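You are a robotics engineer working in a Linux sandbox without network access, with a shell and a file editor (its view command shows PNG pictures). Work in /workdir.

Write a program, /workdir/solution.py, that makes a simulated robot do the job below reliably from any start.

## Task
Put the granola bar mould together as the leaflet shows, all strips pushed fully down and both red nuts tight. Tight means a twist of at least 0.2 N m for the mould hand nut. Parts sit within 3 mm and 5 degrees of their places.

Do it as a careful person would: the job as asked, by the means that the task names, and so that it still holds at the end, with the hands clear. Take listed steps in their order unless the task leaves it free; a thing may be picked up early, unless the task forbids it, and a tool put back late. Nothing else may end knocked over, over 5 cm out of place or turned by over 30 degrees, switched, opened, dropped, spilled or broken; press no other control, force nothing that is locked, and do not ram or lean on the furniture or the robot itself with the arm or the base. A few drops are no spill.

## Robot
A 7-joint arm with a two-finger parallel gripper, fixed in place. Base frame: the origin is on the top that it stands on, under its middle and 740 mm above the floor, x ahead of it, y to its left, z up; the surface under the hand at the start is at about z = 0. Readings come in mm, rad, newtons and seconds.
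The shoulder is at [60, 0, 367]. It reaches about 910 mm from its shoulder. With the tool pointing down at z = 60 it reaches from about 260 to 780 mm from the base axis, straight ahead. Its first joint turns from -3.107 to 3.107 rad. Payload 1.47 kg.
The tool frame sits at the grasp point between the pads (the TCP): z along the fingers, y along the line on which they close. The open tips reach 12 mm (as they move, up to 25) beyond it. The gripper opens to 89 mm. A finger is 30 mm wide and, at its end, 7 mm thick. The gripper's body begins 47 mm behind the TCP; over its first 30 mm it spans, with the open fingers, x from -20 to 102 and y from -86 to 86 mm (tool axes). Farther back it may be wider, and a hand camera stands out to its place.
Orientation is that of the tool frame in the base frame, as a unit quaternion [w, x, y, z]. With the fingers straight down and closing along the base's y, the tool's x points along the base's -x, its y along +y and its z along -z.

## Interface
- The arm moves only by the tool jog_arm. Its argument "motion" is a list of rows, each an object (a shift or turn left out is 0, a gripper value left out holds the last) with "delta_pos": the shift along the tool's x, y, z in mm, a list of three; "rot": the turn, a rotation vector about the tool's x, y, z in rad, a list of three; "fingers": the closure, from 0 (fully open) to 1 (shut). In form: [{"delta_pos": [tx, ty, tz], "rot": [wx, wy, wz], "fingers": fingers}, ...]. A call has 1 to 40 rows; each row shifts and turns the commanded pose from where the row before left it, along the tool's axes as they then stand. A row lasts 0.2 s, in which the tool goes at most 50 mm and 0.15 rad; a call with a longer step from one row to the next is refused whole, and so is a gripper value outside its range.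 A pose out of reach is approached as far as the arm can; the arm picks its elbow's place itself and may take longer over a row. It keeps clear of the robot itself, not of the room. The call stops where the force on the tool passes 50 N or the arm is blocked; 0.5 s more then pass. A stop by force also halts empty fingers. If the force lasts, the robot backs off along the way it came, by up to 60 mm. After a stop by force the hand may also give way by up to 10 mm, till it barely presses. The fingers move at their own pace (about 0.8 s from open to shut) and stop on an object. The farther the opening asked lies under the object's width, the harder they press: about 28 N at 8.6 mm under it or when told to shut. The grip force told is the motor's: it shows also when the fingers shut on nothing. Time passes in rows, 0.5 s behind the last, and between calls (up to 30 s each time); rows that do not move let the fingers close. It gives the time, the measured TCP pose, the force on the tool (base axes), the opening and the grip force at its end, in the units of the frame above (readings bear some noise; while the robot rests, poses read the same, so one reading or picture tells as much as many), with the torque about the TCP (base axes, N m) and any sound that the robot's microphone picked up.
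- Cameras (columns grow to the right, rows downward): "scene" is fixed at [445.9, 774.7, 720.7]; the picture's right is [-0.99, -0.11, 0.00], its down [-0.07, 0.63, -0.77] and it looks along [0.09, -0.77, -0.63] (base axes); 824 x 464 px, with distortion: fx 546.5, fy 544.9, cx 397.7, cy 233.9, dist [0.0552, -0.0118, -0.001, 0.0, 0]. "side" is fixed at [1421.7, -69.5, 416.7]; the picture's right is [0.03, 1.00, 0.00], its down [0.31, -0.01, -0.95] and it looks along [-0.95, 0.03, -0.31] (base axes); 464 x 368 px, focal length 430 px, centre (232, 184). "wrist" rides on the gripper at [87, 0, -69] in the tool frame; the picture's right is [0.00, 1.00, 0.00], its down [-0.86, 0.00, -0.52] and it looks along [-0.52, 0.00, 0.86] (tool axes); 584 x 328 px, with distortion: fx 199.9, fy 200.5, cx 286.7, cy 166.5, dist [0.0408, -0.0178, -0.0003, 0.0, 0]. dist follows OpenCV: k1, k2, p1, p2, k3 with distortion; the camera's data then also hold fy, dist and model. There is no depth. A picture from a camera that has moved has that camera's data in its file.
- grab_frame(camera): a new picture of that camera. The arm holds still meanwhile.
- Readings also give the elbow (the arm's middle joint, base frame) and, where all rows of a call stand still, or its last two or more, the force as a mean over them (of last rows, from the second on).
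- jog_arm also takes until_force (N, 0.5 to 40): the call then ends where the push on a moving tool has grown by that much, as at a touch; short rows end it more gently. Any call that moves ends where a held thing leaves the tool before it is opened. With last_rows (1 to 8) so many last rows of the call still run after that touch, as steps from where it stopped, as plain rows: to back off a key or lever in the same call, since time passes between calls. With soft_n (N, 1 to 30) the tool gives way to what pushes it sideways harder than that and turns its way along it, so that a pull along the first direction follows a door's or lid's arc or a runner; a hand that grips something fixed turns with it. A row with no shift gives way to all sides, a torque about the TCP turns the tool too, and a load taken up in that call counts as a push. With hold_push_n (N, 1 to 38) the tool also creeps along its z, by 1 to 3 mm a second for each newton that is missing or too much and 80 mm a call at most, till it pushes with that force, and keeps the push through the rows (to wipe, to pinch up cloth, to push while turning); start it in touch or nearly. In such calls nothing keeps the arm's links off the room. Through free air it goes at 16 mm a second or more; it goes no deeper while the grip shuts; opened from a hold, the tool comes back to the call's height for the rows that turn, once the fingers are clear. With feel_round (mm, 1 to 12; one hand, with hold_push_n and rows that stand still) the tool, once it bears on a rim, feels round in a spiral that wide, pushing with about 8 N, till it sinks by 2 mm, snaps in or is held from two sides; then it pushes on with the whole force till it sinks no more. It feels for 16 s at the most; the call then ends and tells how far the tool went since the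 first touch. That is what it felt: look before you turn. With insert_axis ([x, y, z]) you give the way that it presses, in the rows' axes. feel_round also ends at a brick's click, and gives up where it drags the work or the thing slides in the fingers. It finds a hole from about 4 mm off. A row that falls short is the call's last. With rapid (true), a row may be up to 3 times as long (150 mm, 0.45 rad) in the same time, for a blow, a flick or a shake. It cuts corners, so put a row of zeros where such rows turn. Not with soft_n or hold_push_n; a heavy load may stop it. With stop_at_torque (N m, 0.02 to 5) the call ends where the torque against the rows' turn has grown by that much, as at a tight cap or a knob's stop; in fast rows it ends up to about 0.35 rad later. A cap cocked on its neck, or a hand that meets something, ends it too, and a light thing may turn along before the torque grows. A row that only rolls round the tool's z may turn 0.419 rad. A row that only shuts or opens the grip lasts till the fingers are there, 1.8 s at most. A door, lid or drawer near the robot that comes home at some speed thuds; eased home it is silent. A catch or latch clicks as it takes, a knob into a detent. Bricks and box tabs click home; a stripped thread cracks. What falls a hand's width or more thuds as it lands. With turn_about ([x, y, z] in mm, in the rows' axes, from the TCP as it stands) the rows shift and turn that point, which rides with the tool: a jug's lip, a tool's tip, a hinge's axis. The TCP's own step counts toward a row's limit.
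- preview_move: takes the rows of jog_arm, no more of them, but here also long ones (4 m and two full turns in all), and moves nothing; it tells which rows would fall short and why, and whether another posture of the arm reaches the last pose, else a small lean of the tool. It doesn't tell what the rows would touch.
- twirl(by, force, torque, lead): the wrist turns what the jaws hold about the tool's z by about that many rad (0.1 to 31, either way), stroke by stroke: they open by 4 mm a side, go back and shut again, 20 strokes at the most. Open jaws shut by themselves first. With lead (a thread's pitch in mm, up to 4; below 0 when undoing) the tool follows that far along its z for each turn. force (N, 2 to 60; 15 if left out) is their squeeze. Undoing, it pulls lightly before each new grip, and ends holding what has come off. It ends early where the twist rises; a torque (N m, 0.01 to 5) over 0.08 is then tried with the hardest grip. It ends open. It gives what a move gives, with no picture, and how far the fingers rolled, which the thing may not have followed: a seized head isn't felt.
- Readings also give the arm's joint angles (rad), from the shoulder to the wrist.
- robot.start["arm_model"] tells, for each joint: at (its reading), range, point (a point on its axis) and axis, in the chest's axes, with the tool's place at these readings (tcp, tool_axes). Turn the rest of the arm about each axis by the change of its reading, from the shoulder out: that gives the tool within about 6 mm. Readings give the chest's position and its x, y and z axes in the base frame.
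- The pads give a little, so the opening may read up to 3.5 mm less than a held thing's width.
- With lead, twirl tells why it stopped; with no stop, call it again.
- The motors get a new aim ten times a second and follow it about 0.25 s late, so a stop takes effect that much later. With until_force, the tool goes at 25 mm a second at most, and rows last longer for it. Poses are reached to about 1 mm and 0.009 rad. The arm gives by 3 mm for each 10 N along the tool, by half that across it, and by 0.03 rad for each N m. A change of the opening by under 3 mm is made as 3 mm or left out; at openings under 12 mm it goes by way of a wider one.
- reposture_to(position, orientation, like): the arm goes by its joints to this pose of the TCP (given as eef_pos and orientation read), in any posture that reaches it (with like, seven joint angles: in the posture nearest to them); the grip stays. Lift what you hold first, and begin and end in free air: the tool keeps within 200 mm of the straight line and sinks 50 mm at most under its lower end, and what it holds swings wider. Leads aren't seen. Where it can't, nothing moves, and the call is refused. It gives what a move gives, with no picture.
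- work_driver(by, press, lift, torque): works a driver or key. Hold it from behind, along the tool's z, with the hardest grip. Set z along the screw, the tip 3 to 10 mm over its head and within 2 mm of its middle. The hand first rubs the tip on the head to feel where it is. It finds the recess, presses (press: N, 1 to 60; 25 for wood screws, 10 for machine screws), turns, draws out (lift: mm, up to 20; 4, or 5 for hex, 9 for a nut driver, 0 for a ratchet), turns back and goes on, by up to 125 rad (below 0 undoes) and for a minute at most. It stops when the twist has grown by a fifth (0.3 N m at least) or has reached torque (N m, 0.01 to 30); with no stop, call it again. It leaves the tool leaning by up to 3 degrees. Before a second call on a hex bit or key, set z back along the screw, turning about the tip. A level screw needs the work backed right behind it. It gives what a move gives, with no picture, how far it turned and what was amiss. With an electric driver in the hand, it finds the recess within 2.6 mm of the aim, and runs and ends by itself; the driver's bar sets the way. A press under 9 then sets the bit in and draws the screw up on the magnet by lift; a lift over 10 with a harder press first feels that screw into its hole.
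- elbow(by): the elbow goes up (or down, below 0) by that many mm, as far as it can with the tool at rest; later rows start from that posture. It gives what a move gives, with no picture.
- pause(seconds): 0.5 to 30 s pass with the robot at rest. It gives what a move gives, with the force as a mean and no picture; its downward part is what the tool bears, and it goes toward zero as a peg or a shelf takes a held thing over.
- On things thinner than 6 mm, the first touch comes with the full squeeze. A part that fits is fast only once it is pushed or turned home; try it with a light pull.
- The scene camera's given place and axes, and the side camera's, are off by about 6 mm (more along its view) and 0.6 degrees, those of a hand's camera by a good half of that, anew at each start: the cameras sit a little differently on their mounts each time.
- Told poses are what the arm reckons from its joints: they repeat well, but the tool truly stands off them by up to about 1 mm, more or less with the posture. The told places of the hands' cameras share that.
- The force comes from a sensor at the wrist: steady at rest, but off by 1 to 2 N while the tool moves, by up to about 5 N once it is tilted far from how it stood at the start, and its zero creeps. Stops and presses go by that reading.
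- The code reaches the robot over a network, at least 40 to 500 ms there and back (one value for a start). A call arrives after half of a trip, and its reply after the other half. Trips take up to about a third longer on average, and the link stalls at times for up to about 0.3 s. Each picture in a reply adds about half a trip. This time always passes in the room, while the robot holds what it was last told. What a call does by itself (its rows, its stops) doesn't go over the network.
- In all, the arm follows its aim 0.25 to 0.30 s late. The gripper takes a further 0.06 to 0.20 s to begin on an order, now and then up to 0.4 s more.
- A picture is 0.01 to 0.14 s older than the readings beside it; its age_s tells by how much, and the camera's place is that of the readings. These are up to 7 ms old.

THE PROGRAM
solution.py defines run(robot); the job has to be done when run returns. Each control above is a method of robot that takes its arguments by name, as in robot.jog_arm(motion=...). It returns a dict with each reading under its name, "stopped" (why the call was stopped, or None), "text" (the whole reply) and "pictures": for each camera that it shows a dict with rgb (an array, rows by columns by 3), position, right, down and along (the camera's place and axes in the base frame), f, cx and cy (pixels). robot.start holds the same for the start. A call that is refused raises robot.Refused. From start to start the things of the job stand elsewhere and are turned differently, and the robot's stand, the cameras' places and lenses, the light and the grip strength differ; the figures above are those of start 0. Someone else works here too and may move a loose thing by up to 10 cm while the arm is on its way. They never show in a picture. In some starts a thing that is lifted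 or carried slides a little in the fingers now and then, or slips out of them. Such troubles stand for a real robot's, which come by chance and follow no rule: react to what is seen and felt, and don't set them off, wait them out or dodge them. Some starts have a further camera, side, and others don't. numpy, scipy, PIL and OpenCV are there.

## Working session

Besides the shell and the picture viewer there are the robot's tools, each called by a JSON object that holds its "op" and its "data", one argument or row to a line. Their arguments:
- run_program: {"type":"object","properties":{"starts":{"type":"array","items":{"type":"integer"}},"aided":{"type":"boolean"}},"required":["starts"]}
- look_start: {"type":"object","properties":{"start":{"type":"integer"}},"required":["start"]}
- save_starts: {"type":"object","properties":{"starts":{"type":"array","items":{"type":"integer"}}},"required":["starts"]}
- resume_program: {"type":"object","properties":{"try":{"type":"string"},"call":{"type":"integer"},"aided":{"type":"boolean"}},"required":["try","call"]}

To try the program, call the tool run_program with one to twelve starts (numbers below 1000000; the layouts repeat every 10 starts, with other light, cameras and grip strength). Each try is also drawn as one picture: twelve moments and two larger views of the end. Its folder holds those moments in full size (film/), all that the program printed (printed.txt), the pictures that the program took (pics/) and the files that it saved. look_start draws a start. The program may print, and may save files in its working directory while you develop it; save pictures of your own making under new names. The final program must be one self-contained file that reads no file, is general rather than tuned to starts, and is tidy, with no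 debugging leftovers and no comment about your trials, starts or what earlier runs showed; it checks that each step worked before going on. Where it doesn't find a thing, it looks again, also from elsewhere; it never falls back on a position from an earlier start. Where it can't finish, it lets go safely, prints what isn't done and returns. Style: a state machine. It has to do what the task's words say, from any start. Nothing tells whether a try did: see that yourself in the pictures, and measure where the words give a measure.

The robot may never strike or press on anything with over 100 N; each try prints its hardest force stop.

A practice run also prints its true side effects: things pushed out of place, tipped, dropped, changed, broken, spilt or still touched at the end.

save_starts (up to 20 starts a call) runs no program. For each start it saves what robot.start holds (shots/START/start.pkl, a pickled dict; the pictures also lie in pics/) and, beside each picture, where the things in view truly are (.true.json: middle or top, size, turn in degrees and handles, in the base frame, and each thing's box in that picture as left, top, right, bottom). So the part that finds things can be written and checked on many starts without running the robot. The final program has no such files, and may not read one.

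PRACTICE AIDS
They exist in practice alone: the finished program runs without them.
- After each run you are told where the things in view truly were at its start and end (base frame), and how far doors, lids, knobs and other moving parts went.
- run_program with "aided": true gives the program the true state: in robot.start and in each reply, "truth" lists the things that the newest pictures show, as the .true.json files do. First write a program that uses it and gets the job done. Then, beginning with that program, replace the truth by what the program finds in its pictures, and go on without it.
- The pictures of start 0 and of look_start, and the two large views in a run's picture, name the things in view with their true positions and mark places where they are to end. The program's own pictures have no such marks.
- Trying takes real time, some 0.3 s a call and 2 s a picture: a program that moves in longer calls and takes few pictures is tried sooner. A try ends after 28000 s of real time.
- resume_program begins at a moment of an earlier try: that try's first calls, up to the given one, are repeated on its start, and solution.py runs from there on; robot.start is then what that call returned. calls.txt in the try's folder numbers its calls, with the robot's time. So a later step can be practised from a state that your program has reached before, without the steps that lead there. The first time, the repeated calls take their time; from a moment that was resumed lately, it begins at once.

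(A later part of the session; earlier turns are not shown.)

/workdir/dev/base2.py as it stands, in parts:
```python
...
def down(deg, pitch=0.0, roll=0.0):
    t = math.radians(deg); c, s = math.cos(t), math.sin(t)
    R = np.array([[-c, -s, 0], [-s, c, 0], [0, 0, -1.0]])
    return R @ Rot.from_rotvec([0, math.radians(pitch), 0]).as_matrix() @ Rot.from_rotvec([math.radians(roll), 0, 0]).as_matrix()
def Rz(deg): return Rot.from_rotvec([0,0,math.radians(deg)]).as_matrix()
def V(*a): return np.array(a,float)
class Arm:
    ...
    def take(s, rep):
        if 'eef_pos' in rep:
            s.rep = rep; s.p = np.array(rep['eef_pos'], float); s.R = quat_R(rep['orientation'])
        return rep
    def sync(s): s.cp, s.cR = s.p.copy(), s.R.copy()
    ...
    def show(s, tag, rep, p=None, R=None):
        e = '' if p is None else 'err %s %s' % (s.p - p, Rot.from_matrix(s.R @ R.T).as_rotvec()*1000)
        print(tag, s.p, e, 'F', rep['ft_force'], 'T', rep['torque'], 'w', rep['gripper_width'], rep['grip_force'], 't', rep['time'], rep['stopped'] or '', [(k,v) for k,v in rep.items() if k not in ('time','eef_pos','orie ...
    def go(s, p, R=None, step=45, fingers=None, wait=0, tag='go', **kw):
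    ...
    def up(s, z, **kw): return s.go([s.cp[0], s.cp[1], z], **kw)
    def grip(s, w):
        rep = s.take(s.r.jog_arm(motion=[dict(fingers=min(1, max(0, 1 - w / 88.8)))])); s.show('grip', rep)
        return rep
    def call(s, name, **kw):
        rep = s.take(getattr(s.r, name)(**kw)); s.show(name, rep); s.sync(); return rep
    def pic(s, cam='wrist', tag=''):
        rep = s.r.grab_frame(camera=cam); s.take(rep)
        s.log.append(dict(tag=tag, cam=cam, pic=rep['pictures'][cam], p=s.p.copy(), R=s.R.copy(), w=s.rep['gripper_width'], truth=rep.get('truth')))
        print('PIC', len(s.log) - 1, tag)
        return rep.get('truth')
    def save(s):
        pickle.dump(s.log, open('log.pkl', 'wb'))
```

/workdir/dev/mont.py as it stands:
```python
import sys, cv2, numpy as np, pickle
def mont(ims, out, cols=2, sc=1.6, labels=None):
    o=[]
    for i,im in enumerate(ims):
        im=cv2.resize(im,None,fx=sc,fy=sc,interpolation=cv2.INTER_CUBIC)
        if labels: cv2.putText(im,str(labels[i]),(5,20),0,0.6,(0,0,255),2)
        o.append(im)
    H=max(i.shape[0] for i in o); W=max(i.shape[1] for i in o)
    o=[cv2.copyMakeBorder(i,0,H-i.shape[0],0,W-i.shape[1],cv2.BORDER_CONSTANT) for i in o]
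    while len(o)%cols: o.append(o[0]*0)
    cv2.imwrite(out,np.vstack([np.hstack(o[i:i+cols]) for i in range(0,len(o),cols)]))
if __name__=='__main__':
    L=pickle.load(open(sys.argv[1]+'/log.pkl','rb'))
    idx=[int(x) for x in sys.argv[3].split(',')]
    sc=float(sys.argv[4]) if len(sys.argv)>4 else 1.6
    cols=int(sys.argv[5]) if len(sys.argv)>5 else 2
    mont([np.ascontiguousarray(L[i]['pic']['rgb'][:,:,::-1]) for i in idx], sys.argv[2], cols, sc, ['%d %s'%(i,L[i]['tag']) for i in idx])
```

View /workdir/v/a.png

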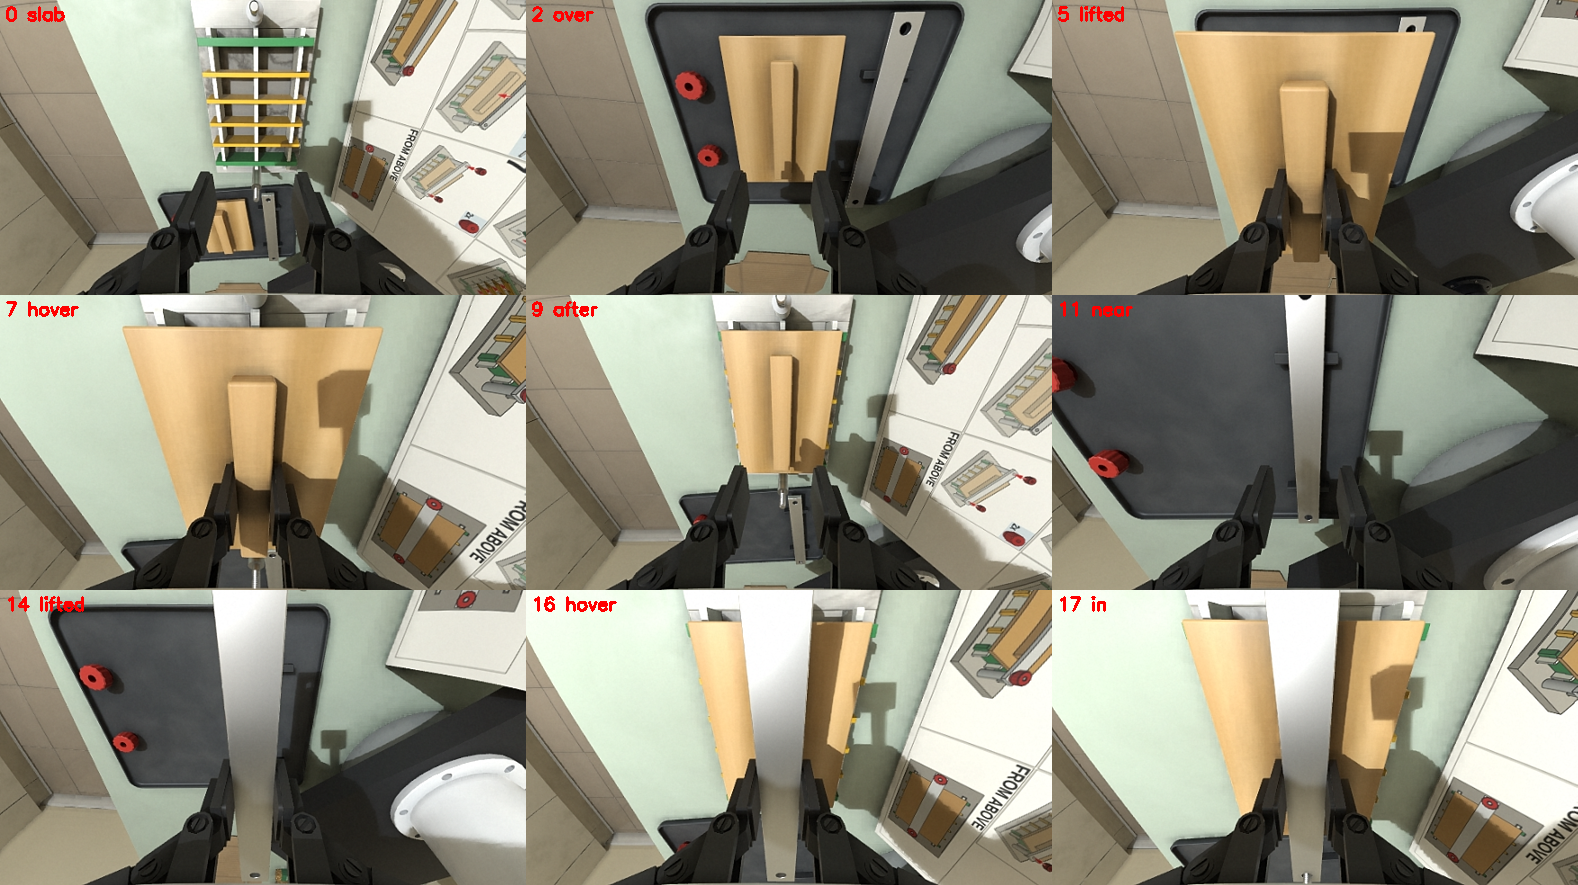

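```bash
cd /workdir; cat > dev/e9.py <<'EOF'
def run(robot):
    a = Arm(robot)
    try: work(a, robot)
    finally: a.save()
def tr(T,*names): print([(x['name'],x['centre'],x['yaw'],x['tilt'],x['foot_top_z']) for x in T if any(n in x['name'] for n in names)])
def work(a, robot):
    a.grip(44); a.up(220, wait=2); tr(a.pic(tag='after'), 'clamp')
    a.go([340, 220, 200], down(135, 10), wait=2)
    T = a.pic(tag='survey')
    S = V(463.5, -73.4, 0); F = Rz(135)
    for t, u in zip([t for t in T if 'nut' in t['name']], (109, -109)):
        c = V(*t['centre']); R = down(135)
        a.go([c[0], c[1], 110], R, wait=2, fingers=0.5); a.pic(tag='over')
        a.up(10 + 24, step=20, wait=1); a.pic(tag='around'); a.grip(0); a.pic(tag='held'); zg = a.p[2]
        a.up(180, step=25, wait=2); tr(a.pic(tag='lifted'), 'nut')
        P = S + F @ V(u, 0, 0)
        a.go(P + V(0, 0, 180), down(135), wait=2); a.pic(tag='above')
        zs = zg + 102
        a.go(P + V(0, 0, zs + 8), down(135), step=25, wait=2); tr(a.pic(tag='hover'), 'nut')
        a.go(P + V(0, 0, zs - 8), down(135), step=2, until_force=4, tag='insert'); print('depth left', a.p[2] - zs); tr(a.pic(tag='in'), 'nut')
        for i in range(6):
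            r = a.call('twirl', by=31 if i else 6.3, lead=1.25, torque=0.35, force=15); print(r['text']); tr(a.pic(tag='twirl'), 'nut')
            if r['stopped']: break
        a.grip(50); a.up(200, wait=2); tr(a.pic(tag='after'), 'nut')
EOF
cat dev/base2.py dev/e9.py > solution.py
```

```text
(no output)
```

{"op": "resume_program", "data": {
  "try": "009_start0",
  "call": 214,
  "aided": true
}}

```text
start 0: the program ran to its end; ended at 543 s after 49 calls; force stops 0; side effects: none; picture: runs/010_start0/film.png
truly, at the start (base frame, mm): end wall middle [779.0, -174.0, 19.0], turned 132.0 degrees; bar divider middle [756.0, -195.0, 19.0], turned 132.0 degrees; end wall middle [733.0, -216.0, 19.0], turned 132.0 degrees; bar divider middle [710.0, -236.0, 19.0], turned 132.0 degrees; bar divider middle [687.0, -257.0, 19.0], turned 132.0 degrees; bar divider middle [664.0, -278.0, 19.0], turned 132.0 degrees; long rail middle [641.0, -299.0, 22.0], turned 132.0 degrees; long rail middle [618.0, -319.0, 22.0], turned 132.0 degrees; long rail middle [595.0, -340.0, 22.0], turned 132.0 degrees; pressing plate middle [307.0, 192.0, 21.0], turned 140.0 degrees; clamp bar middle [225.0, 117.0, 20.0], turned 140.0 degrees; mould hand nut middle [404.0, 239.0, 14.0], turned 140.0 degrees; mould hand nut middle [335.0, 296.0, 14.0], turned 140.0 degrees; bar mould slab middle [463.0, -74.0, 53.0], turned 135.0 degrees; bar mould leaflet middle [283.0, -246.0, 133.0], turned 137.0 degrees; bar mould fittings tray middle [283.0, 186.0, 8.0], turned 140.0 degrees
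truly, at the end (base frame, mm): end wall middle [519.0, -132.0, 37.0], turned -133.0 degrees; bar divider middle [493.0, -109.0, 37.0], turned -133.0 degrees; end wall middle [395.0, -18.0, 37.0], turned -133.0 degrees; bar divider middle [469.0, -86.0, 37.0], turned -133.0 degrees; bar divider middle [445.0, -64.0, 37.0], turned -133.0 degrees; bar divider middle [421.0, -41.0, 37.0], turned -133.0 degrees; long rail middle [492.0, -37.0, 34.0], turned 137.0 degrees; long rail middle [457.0, -75.0, 34.0], turned 137.0 degrees; long rail middle [422.0, -113.0, 34.0], turned 137.0 degrees; pressing plate middle [457.0, -73.0, 62.0], turned 137.0 degrees; clamp bar middle [457.0, -75.0, 83.0], turned 137.0 degrees; mould hand nut middle [376.0, -1.0, 97.0], turned 29.0 degrees; mould hand nut middle [637.0, -226.0, 14.0], turned 149.0 degrees; bar mould slab middle [457.0, -74.0, 53.0], turned 137.0 degrees; bar mould parts tray middle [686.0, -258.0, 7.0], turned 132.0 degrees; bar mould leaflet middle [283.0, -246.0, 133.0], turned 137.0 degrees
d nut', [376.0, -1.0, 97.0], 29.0, 0, [87.0, 107.0]), ('mould hand nut', [334.0, 297.0, 159.0], 140.0, 0, [149.0, 169.0])]
go [ 541.5 -151.3  180.4] err [ 0.93 -0.83  0.4 ] [-3.38 -2.93  1.36] F [0.3, -0.3, -0.1] T [0.08, 0.07, -0.01] w 26.5 27.5 t 513.3  [('mean force', [0.57, -0.54, 0.09])]
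PIC 18 above
go [ 540.8 -149.5  145. ] err [0.23 0.97 0.5 ] [-3.38 -2.93  1.36] F [0.1, -0.3, 0.1] T [0.08, 0.04, -0.01] w 26.5 27.9 t 515.2  [('mean force', [0.43, -0.4, -0.02])]
PIC 19 hover
[('mould hand nut', [376.0, -1.0, 97.0], 29.0, 0, [87.0, 107.0]), ('mould hand nut', [540.0, -150.0, 125.0], 140.0, 0, [115.0, 135.0])]
insert [ 541.2 -149.8  136.3] err [0.63 0.67 7.8 ] [-3.38 -2.93  1.36] F [0.1, -0.2, 0.4] T [0.06, 0.05, 0.0] w 26.0 28.2 t 517.9 stopped in row 7: the force on the tool changed by as much as was asked; the commanded pose now lies on the row's line, as far along as the tool got [('stopped in row 7', "the force on the tool changed by as much as was asked; the commanded pose now lies on the row's line, as far along as the tool got")]
depth left -0.19999999999998863
PIC 20 in
[('mould hand nut', [376.0, -1.0, 97.0], 29.0, 0, [87.0, 107.0]), ('mould hand nut', [541.0, -150.0, 116.0], 139.0, 1, [106.0, 126.0])]
twirl [ 540.5 -150.9  134.1]  F [0.2, 0.1, 0.3] T [0.01, 0.05, 0.0] w 0.0 22.7 t 539.4 the grip shut on nothing [('mean force', [0.29, 0.01, 0.36]), ('heard', 'thud'), ('fingers rolled', 2.967), ('strokes', 2)]
time: 539.4
eef_pos: [540.5, -150.9, 134.1]
orientation: [-0.003, 0.954, -0.3, 0.0]
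ft_force: [0.2, 0.1, 0.3]
mean force: [0.29, 0.01, 0.36]
torque: [0.01, 0.05, 0.0]
gripper_width: 0.0
grip_force: 22.7
joint angles: [-0.169, 0.415, -0.138, 2.108, 0.106, 0.623, 0.227]
elbow: [221.9, -35.0, 614.0]
chest position: [-0.1, -0.0, 367.1]
chest axes: [[1.0, 0.0, 0.0], [0.0, 1.0, 0.0], [0.0, 0.0, 1.0]]
heard: thud
fingers rolled: 2.967
strokes: 2
stopped: the grip shut on nothing
PIC 21 twirl
[('mould hand nut', [376.0, -1.0, 97.0], 29.0, 0, [87.0, 107.0]), ('mould hand nut', [637.0, -226.0, 14.0], 149.0, 180, [4.0, 24.0])]
grip [ 540.5 -150.9  134.1]  F [0.4, -0.1, 0.2] T [0.05, 0.08, 0.0] w 50.0 0.0 t 541.4  [('mean force', [0.32, 0.0, 0.36])]
go [ 539.8 -150.8  199.3] err [-0.7  0.1 -0.7] [0. 0. 0.] F [0.0, -0.1, 0.2] T [0.04, 0.03, -0.01] w 50.0 0.0 t 543.0  [('mean force', [-0.12, -0.1, 0.69])]
PIC 22 after
[('mould hand nut', [376.0, -1.0, 97.0], 29.0, 0, [87.0, 107.0]), ('mould hand nut', [637.0, -226.0, 14.0], 149.0, 180, [4.0, 24.0])]
```

```bash
cd /workdir; grep -vE "^(time|eef_pos|orientation|ft_force|mean force|torque|gripper_w|grip_force|elbow|chest)" runs/010_start0/printed.txt | cut -c1-260 | head -90; python3 dev/mont.py runs/010_start0 v/a.png 0,2,4,6,7,8,9,13,18 0.9 3; tail -3 runs/009_start0/calls.txt
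```

```text
grip [463.6 -73.5  96.4]  F [0.0, -0.2, 0.5] T [0.05, 0.03, 0.0] w 44.0 0.0 t 302.4  [('mean force', [0.04, -0.21, 0.42])]
go [463.1 -72.5 219.9] err [-0.5  1.  -0.1] [0. 0. 0.] F [0.0, -0.3, 0.1] T [0.07, 0.01, 0.0] w 44.0 0.1 t 304.2  [('mean force', [-0.41, -0.24, 0.82])]
PIC 0 after
[('clamp bar', [464.0, -74.0, 83.0], 135.0, 0, [79.0, 87.0])]
go [339.1 220.1 198.9] err [-0.9  0.1 -1.1] [-4.38 -1.44  1.82] F [0.0, -0.3, 0.2] T [0.07, 0.02, 0.0] w 44.0 0.1 t 307.4  [('mean force', [-0.35, 0.25, 0.13])]
PIC 1 survey
go [403.6 239.3 109.8] err [-0.4  0.3 -0.2] [-1.08  2.61  3.97] F [0.1, -0.2, 0.2] T [0.05, 0.04, 0.0] w 44.0 0.0 t 309.6  [('mean force', [0.56, -0.04, -0.26])]
PIC 2 over
go [404.4 238.7  34.4] err [ 0.59 -0.44  0.4 ] [2.89 0.41 2.94] F [-0.1, 0.1, 1.5] T [0.1, -0.04, 0.0] w 44.0 0.5 t 311.8  
PIC 3 around
grip [403.4 238.4  34.1]  F [0.1, -0.2, 0.4] T [0.06, 0.03, -0.01] w 26.0 28.1 t 313.6  [('mean force', [0.12, -0.16, 0.69])]
PIC 4 held
go [403.4 239.4 179.9] err [-0.64  0.43 -0.1 ] [-7.37 -2.16  2.36] F [-0.2, -0.4, 0.2] T [0.08, -0.01, 0.0] w 26.0 28.0 t 316.4  [('mean force', [-0.27, -0.41, 0.57])]
PIC 5 lifted
[('mould hand nut', [403.0, 240.0, 161.0], 140.0, 0, [151.0, 171.0]), ('mould hand nut', [335.0, 296.0, 14.0], 140.0, 0, [4.0, 24.0])]
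go [386.9   3.4 180.3] err [ 0.47 -0.27  0.3 ] [-1.53 -3.69  3.97] F [0.1, -0.4, 0.0] T [0.09, 0.03, 0.0] w 26.0 27.5 t 319.1  [('mean force', [-0.2, -0.81, 0.1])]
PIC 6 above
go [386.    3.9 143.6] err [-0.43  0.23 -0.5 ] [-1.85  0.77 -3.11] F [0.2, -0.3, 0.1] T [0.07, 0.05, 0.0] w 26.0 27.2 t 321.1  [('mean force', [0.29, -0.15, -0.18])]
PIC 7 hover
[('mould hand nut', [385.0, 4.0, 125.0], 139.0, 0, [115.0, 135.0]), ('mould hand nut', [335.0, 296.0, 14.0], 140.0, 0, [4.0, 24.0])]
insert [386.8   3.1 127.9] err [ 0.37 -0.57 -0.2 ] [-3.7   1.53 -3.11] F [-0.6, -2.8, 1.3] T [0.0, 0.0, 0.0] w 26.0 27.9 t 323.9  
depth left -8.199999999999989
PIC 8 in
[('mould hand nut', [386.0, 4.0, 109.0], 138.0, 0, [99.0, 119.0]), ('mould hand nut', [335.0, 296.0, 14.0], 140.0, 0, [4.0, 24.0])]
twirl [386.6   3.6 127.5]  F [-0.3, 0.0, 0.4] T [0.03, -0.03, 0.0] w 38.8 0.1 t 352.3  [('mean force', [-0.26, -0.68, 0.65]), ('fingers rolled', 6.301), ('strokes', 4)]
joint angles: [1.424, -0.134, -1.485, 2.761, -0.34, 0.405, 1.063]
fingers rolled: 6.301
strokes: 4
PIC 9 twirl
[('mould hand nut', [386.0, 3.0, 103.0], 135.0, 0, [93.0, 113.0]), ('mould hand nut', [335.0, 296.0, 14.0], 140.0, 0, [4.0, 24.0])]
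twirl [376.6  -0.2 123.2]  F [0.0, -0.2, 0.3] T [0.06, 0.02, 0.0] w 38.8 0.1 t 414.4  [('mean force', [0.11, -0.33, -0.6]), ('fingers rolled', 17.453), ('strokes', 7)]
joint angles: [0.223, -0.028, -0.227, 2.8, -0.035, 0.368, 2.594]
fingers rolled: 17.453
strokes: 7
PIC 10 twirl
[('mould hand nut', [376.0, -1.0, 100.0], -147.0, 0, [90.0, 110.0]), ('mould hand nut', [335.0, 296.0, 14.0], 140.0, 0, [4.0, 24.0])]
twirl [376.1  -0.8 121.1]  F [0.1, 0.1, 0.7] T [0.02, 0.04, -0.01] w 38.8 0.1 t 475.3  [('mean force', [0.25, 0.0, 0.01]), ('fingers rolled', 15.708), ('strokes', 6)]
joint angles: [0.023, -0.017, -0.026, 2.796, 0.017, 0.37, 2.55]
fingers rolled: 15.708
strokes: 6
PIC 11 twirl
[('mould hand nut', [376.0, -1.0, 97.0], 34.0, 0, [87.0, 107.0]), ('mould hand nut', [335.0, 296.0, 14.0], 140.0, 0, [4.0, 24.0])]
twirl [376.1  -0.5 121.1]  F [0.3, -0.2, 0.3] T [0.08, 0.07, -0.01] w 38.8 0.0 t 495.8 the twist at the wrist rose to the torque asked for [('mean force', [0.26, -0.2, 0.25]), ('fingers rolled', 0.017), ('strokes', 2)]
joint angles: [0.066, -0.019, -0.068, 2.8, -0.009, 0.363, -0.456]
fingers rolled: 0.017
strokes: 2
stopped: the twist at the wrist rose to the torque asked for
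PIC 12 twirl
[('mould hand nut', [376.0, -1.0, 97.0], 29.0, 0, [87.0, 107.0]), ('mould hand nut', [335.0, 296.0, 14.0], 140.0, 0, [4.0, 24.0])]
grip [376.1  -0.5 121.1]  F [0.2, -0.1, 0.3] T [0.05, 0.05, -0.01] w 50.0 0.0 t 497.6  [('mean force', [0.23, -0.2, 0.26])]
go [375.9  -0.8 200.1] err [-0.2 -0.3  0.1] [0. 0. 0.] F [0.3, -0.3, 0.4] T [0.08, 0.07, -0.01] w 50.0 0.1 t 499.2  [('mean force', [-0.13, -0.17, 0.78])]
PIC 13 after
[('mould hand nut', [376.0, -1.0, 97.0], 29.0, 0, [87.0, 107.0]), ('mould hand nut', [335.0, 296.0, 14.0], 140.0, 0, [4.0, 24.0])]
go [334.6 296.6 109.9] err [-0.4  0.6 -0.1] [ 0.77  1.85 -0.49] F [0.1, -0.2, 0.3] T [0.07, 0.04, -0.01] w 44.0 0.0 t 502.8  [('mean force', [0.14, 0.21, 0.01])]
PIC 14 over
go [335.  296.1  34.5] err [ 0.32 -0.38  0.5 ] [2.92 1.82 1.65] F [0.1, -0.7, 1.7] T [0.09, 0.07, 0.0] w 44.0 0.0 t 505.0  
PIC 15 around
grip [335.  296.1  34.5]  F [-0.4, -0.6, 3.0] T [0.04, 0.08, -0.01] w 26.5 27.9 t 506.8  [('mean force', [0.0, -0.29, 2.02])]
PIC 16 held
go [334.  296.4 179.8] err [-0.8   0.07 -0.2 ] [2.34 1.46 1.32] F [0.3, -0.3, -0.1] T [0.08, 0.07, -0.01] w 26.5 27.5 t 509.5  [('mean force', [0.11, -0.27, 0.25])]
PIC 17 lifted
[('mould hand nut', [376.0, -1.0, 97.0], 29.0, 0, [87.0, 107.0]), ('mould hand nut', [334.0, 297.0, 159.0], 140.0, 0, [149.0, 169.0])]
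go [ 541.5 -151.3  180.4] err [ 0.93 -0.83  0.4 ] [-3.38 -2.93  1.36] F [0.3, -0.3, -0.1] T [0.08, 0.07, -0.01] w 26.5 27.5 t 513.3  [('mean force', [0.57, -0.54, 0.09])]
PIC 18 above
go [ 540.8 -149.5  145. ] err [0.23 0.97 0.5 ] [-3.38 -2.93  1.36] F [0.1, -0.3, 0.1] T [0.08, 0.04, -0.01] w 26.5 27.9 t 515.2  [('mean force', [0.43, -0.4, -0.02])]
PIC 19 hover
[('mould hand nut', [376.0, -1.0, 97.0], 29.0, 0, [87.0, 107.0]), ('mould hand nut', [540.0, -150.0, 125.0], 140.0, 0, [115.0, 135.0])]
insert [ 541.2 -149.8  136.3] err [0.63 0.67 7.8 ] [-3.38 -2.93  1.36] F [0.1, -0.2, 0.4] T [0.06, 0.05, 0.0] w 26.0 28.2 t 517.9 stopped in row 7: the force on the tool changed by as much as was asked; the commanded pose now lies on the row's line, as far alo
depth left -0.19999999999998863
PIC 20 in
[('mould hand nut', [376.0, -1.0, 97.0], 29.0, 0, [87.0, 107.0]), ('mould hand nut', [541.0, -150.0, 116.0], 139.0, 1, [106.0, 126.0])]
twirl [ 540.5 -150.9  134.1]  F [0.2, 0.1, 0.3] T [0.01, 0.05, 0.0] w 0.0 22.7 t 539.4 the grip shut on nothing [('mean force', [0.29, 0.01, 0.36]), ('heard', 'thud'), ('fingers rolled', 2.967), ('strokes', 2)]
joint angles: [-0.169, 0.415, -0.138, 2.108, 0.106, 0.623, 0.227]
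heard: thud
fingers rolled: 2.967
strokes: 2
stopped: the grip shut on nothing
PIC 21 twirl
[('mould hand nut', [376.0, -1.0, 97.0], 29.0, 0, [87.0, 107.0]), ('mould hand nut', [637.0, -226.0, 14.0], 149.0, 180, [4.0, 24.0])]
grip [ 540.5 -150.9  134.1]  F [0.4, -0.1, 0.2] T [0.05, 0.08, 0.0] w 50.0 0.0 t 541.4  [('mean force', [0.32, 0.0, 0.36])]
go [ 539.8 -150.8  199.3] err [-0.7  0.1 -0.7] [0. 0. 0.] F [0.0, -0.1, 0.2] T [0.04, 0.03, -0.01] w 50.0 0.0 t 543.0  [('mean force', [-0.12, -0.1, 0.69])]
PIC 22 after
[('mould hand nut', [376.0, -1.0, 97.0], 29.0, 0, [87.0, 107.0]), ('mould hand nut', [637.0, -226.0, 14.0], 149.0, 180, [4.0, 24.0])]
213 296.2 s grab_frame
214 301.1 s jog_arm
215 301.3 s grab_frame
```

View /workdir/v/a.png

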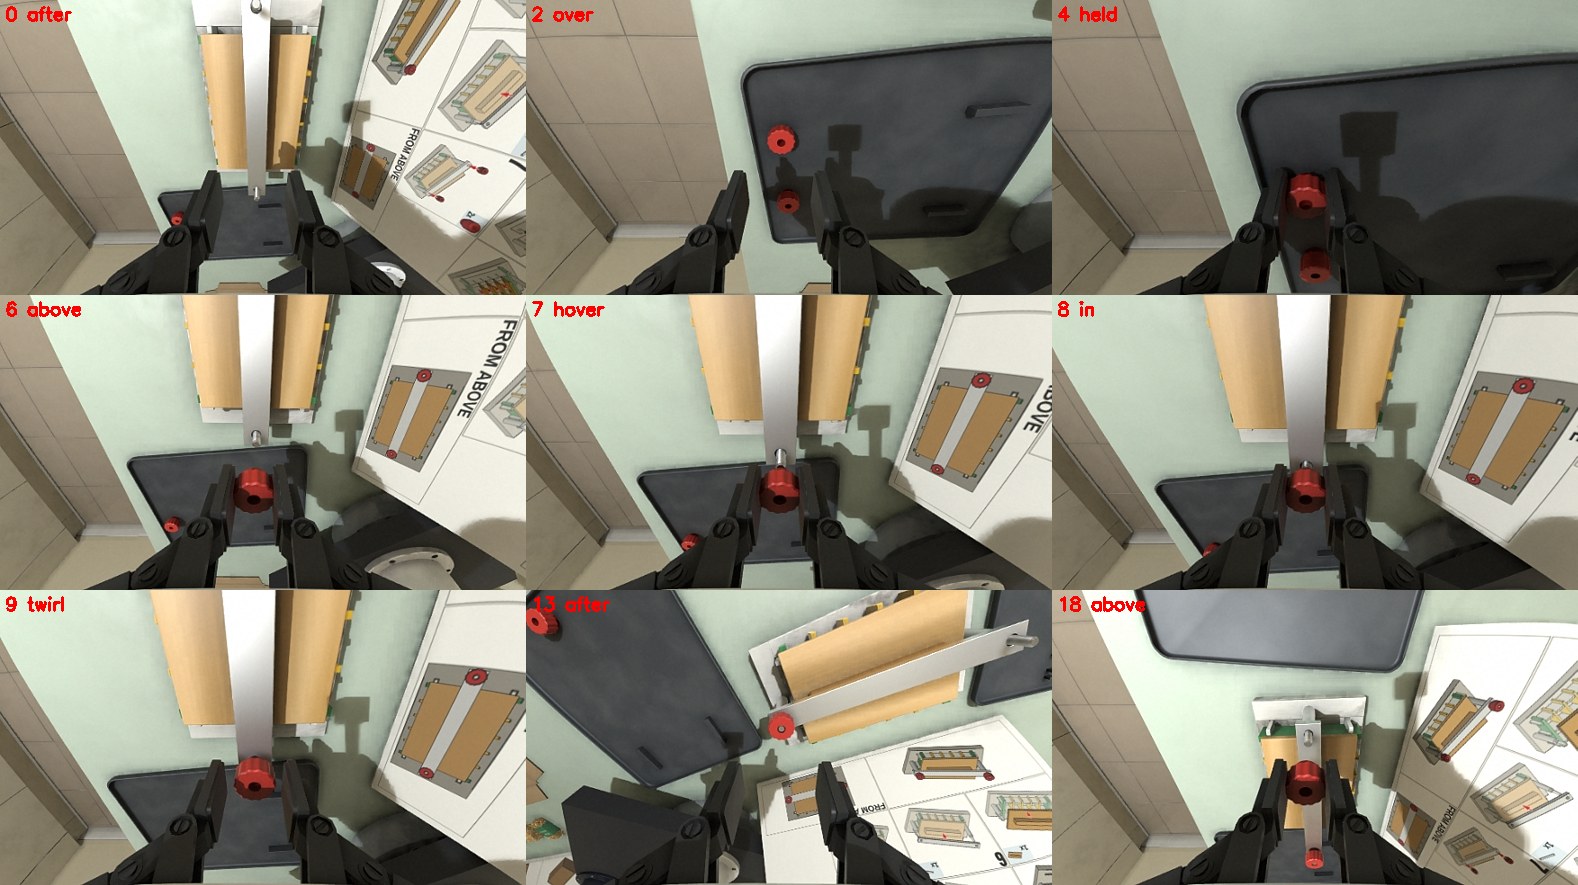

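```bash
cd /workdir; cat > dev/e10.py <<'EOF'
def run(robot):
    a = Arm(robot)
    try: work(a, robot)
    finally: a.save()
def tr(T,*names): print([(x['name'],x['centre'],x['yaw'],x['tilt'],x['foot_top_z']) for x in T if any(n in x['name'] for n in names)])
def J(a): print('   J', a.rep['joint angles'], a.rep['elbow'])
def roll(a, ang, dz=0, **kw):
    n = int(math.ceil(abs(ang) / .4))
    rep = a.take(a.r.jog_arm(motion=[dict(rot=[0, 0, ang / n], delta_pos=[0, 0, dz / n]) for _ in range(n)], **kw)); a.show('roll %.1f' % ang, rep); J(a); a.sync(); return rep
def work(a, robot):
    a.grip(44); a.up(220, wait=2); J(a)
    a.go([340, 220, 200], down(135, 10), wait=2)
    T = a.pic(tag='survey')
    S = V(463.5, -73.4, 0); F = Rz(135)
    for t, u in zip([t for t in T if 'nut' in t['name']], (109, -109)):
        c = V(*t['centre']); R = down(135)
        a.go([c[0], c[1], 110], R, wait=2, fingers=0.55)
        a.up(12 + 24, step=20, wait=1); a.grip(0); zg = a.p[2]
        a.up(180, step=25, wait=2)
        P = S + F @ V(u, 0, 0)
        a.go(P + V(0, 0, 180), down(135), wait=2); J(a)
        zs = zg + 102
        a.go(P + V(0, 0, zs + 8), down(135), step=25, wait=2); J(a)
        a.go(P + V(0, 0, zs - 20), down(135), step=2, until_force=6, tag='insert'); print('depth left', a.p[2] - zs); tr(a.pic(tag='in'), 'nut')
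        roll(a, 1.0)
        a.grip(36)
        for i in range(14):
            roll(a, -3.2); a.grip(0)
            r = roll(a, 3.2, stop_at_torque=0.3)
            a.grip(36)
            if i%3==0 or r['stopped']: tr(a.pic(tag='twirl'), 'nut', 'slab')
            if r['stopped']: break
        a.grip(50); a.up(200, wait=2); tr(a.pic(tag='after'), 'nut', 'slab')
EOF
cat dev/base2.py dev/e10.py > solution.py
```

```text
(no output)
```

{"op": "resume_program", "data": {
  "try": "009_start0",
  "call": 214,
  "aided": true
}}

```text
start 0: the program ran to its end; ended at 470 s after 97 calls; force stops 0; side effects: none; picture: runs/011_start0/film.png
truly, at the start (base frame, mm): end wall middle [779.0, -174.0, 19.0], turned 132.0 degrees; bar divider middle [756.0, -195.0, 19.0], turned 132.0 degrees; end wall middle [733.0, -216.0, 19.0], turned 132.0 degrees; bar divider middle [710.0, -236.0, 19.0], turned 132.0 degrees; bar divider middle [687.0, -257.0, 19.0], turned 132.0 degrees; bar divider middle [664.0, -278.0, 19.0], turned 132.0 degrees; long rail middle [641.0, -299.0, 22.0], turned 132.0 degrees; long rail middle [618.0, -319.0, 22.0], turned 132.0 degrees; long rail middle [595.0, -340.0, 22.0], turned 132.0 degrees; pressing plate middle [307.0, 192.0, 21.0], turned 140.0 degrees; clamp bar middle [225.0, 117.0, 20.0], turned 140.0 degrees; mould hand nut middle [404.0, 239.0, 14.0], turned 140.0 degrees; mould hand nut middle [335.0, 296.0, 14.0], turned 140.0 degrees; bar mould slab middle [463.0, -74.0, 53.0], turned 135.0 degrees; bar mould leaflet middle [283.0, -246.0, 133.0], turned 137.0 degrees; bar mould fittings tray middle [283.0, 186.0, 8.0], turned 140.0 degrees
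truly, at the end (base frame, mm): end wall middle [523.0, -134.0, 37.0], turned -135.0 degrees; bar divider middle [498.0, -110.0, 37.0], turned -135.0 degrees; end wall middle [404.0, -15.0, 37.0], turned -135.0 degrees; bar divider middle [475.0, -86.0, 37.0], turned -135.0 degrees; bar divider middle [452.0, -63.0, 37.0], turned -135.0 degrees; bar divider middle [429.0, -39.0, 37.0], turned -135.0 degrees; long rail middle [500.0, -38.0, 34.0], turned 135.0 degrees; long rail middle [464.0, -74.0, 34.0], turned 135.0 degrees; long rail middle [427.0, -111.0, 34.0], turned 135.0 degrees; pressing plate middle [464.0, -73.0, 62.0], turned 135.0 degrees; clamp bar middle [464.0, -74.0, 83.0], turned 135.0 degrees; mould hand nut middle [386.0, 3.0, 103.0], turned 46.0 degrees; mould hand nut middle [540.0, -151.0, 97.0], turned 126.0 degrees; bar mould slab middle [463.0, -74.0, 53.0], turned 135.0 degrees; bar mould parts tray middle [686.0, -258.0, 7.0], turned 132.0 degrees; bar mould leaflet middle [283.0, -246.0, 133.0], turned 137.0 degrees
.166] [159.0, -227.7, 530.9]
grip [ 539.8 -150.2  126.1]  F [0.0, -0.2, 0.5] T [0.07, 0.02, -0.01] w 36.0 0.1 t 450.7  [('mean force', [0.6, -1.22, -0.48])]
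PIC 9 twirl
[('mould hand nut', [386.0, 3.0, 103.0], 46.0, 0, [93.0, 113.0]), ('mould hand nut', [540.0, -151.0, 98.0], 76.0, 0, [88.0, 108.0]), ('bar mould slab', [463.0, -74.0, 53.0], 135.0, 0, [0.0, 106.0])]
roll -3.2 [ 540.2 -149.7  126.2]  F [0.1, -0.3, 0.2] T [0.08, 0.04, 0.0] w 36.0 0.1 t 453.7  
   J [1.689, -1.204, -1.768, 2.007, -1.306, 1.248, -0.942] [144.0, -269.1, 462.9]
grip [ 540.9 -149.9  126.4]  F [2.6, -0.3, 0.1] T [0.05, 0.06, -0.03] w 26.0 27.9 t 455.1  [('mean force', [1.67, -0.35, 0.13])]
roll 3.2 [ 540.2 -151.7  125.6]  F [2.6, -3.4, 0.0] T [-0.02, -0.03, 0.01] w 25.5 28.0 t 457.5  
   J [1.784, -0.909, -1.979, 2.033, -1.063, 0.979, 2.173] [158.9, -227.8, 530.9]
grip [ 540.1 -151.6  125.5]  F [0.2, 0.1, 0.3] T [0.03, 0.04, -0.01] w 36.0 0.1 t 459.1  [('mean force', [0.37, -0.11, 0.25])]
roll -3.2 [ 540.6 -150.1  126.1]  F [0.0, -0.1, 0.2] T [0.06, 0.03, -0.01] w 36.0 0.1 t 461.5  
   J [1.688, -1.21, -1.766, 2.002, -1.306, 1.251, -0.946] [143.9, -270.2, 461.0]
grip [ 540.7 -150.1  126.1]  F [0.6, -0.4, 0.1] T [0.09, 0.01, -0.01] w 26.5 28.4 t 462.9  [('mean force', [0.3, -0.32, 0.07])]
roll 3.2 [ 540.2 -150.3  125.3]  F [-1.3, 0.7, 0.6] T [0.13, 0.02, -0.06] w 25.5 27.7 t 465.2 stopped in row 8: the torque grew by the amount asked; the commanded pose is now the measured one [('stopped in row 8', 'the torque grew by the amount asked; the commanded pose is now the measured one')]
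   J [1.745, -1.002, -1.908, 2.021, -1.138, 1.061, 1.37] [152.9, -244.2, 509.9]
grip [ 540.5 -151.1  125.6]  F [-0.2, -0.2, 0.4] T [0.06, 0.0, -0.01] w 36.0 0.1 t 466.4  [('mean force', [-0.47, 0.27, 0.34])]
PIC 10 twirl
[('mould hand nut', [386.0, 3.0, 103.0], 46.0, 0, [93.0, 113.0]), ('mould hand nut', [540.0, -151.0, 97.0], 126.0, 0, [87.0, 107.0]), ('bar mould slab', [463.0, -74.0, 53.0], 135.0, 0, [0.0, 106.0])]
grip [ 540.4 -151.1  125.6]  F [-0.2, -0.2, 0.4] T [0.06, 0.0, -0.01] w 50.0 0.0 t 468.3  [('mean force', [-0.12, -0.25, 0.35])]
go [ 540.  -151.   200.4] err [-0.2 -0.7  0.4] [0. 0. 0.] F [0.0, -0.1, 0.3] T [0.04, 0.01, -0.01] w 50.0 0.0 t 469.9  [('mean force', [-0.19, 0.01, 0.9])]
PIC 11 after
[('mould hand nut', [386.0, 3.0, 103.0], 46.0, 0, [93.0, 113.0]), ('mould hand nut', [540.0, -151.0, 97.0], 126.0, 0, [87.0, 107.0]), ('bar mould slab', [463.0, -74.0, 53.0], 135.0, 0, [0.0, 106.0])]
```

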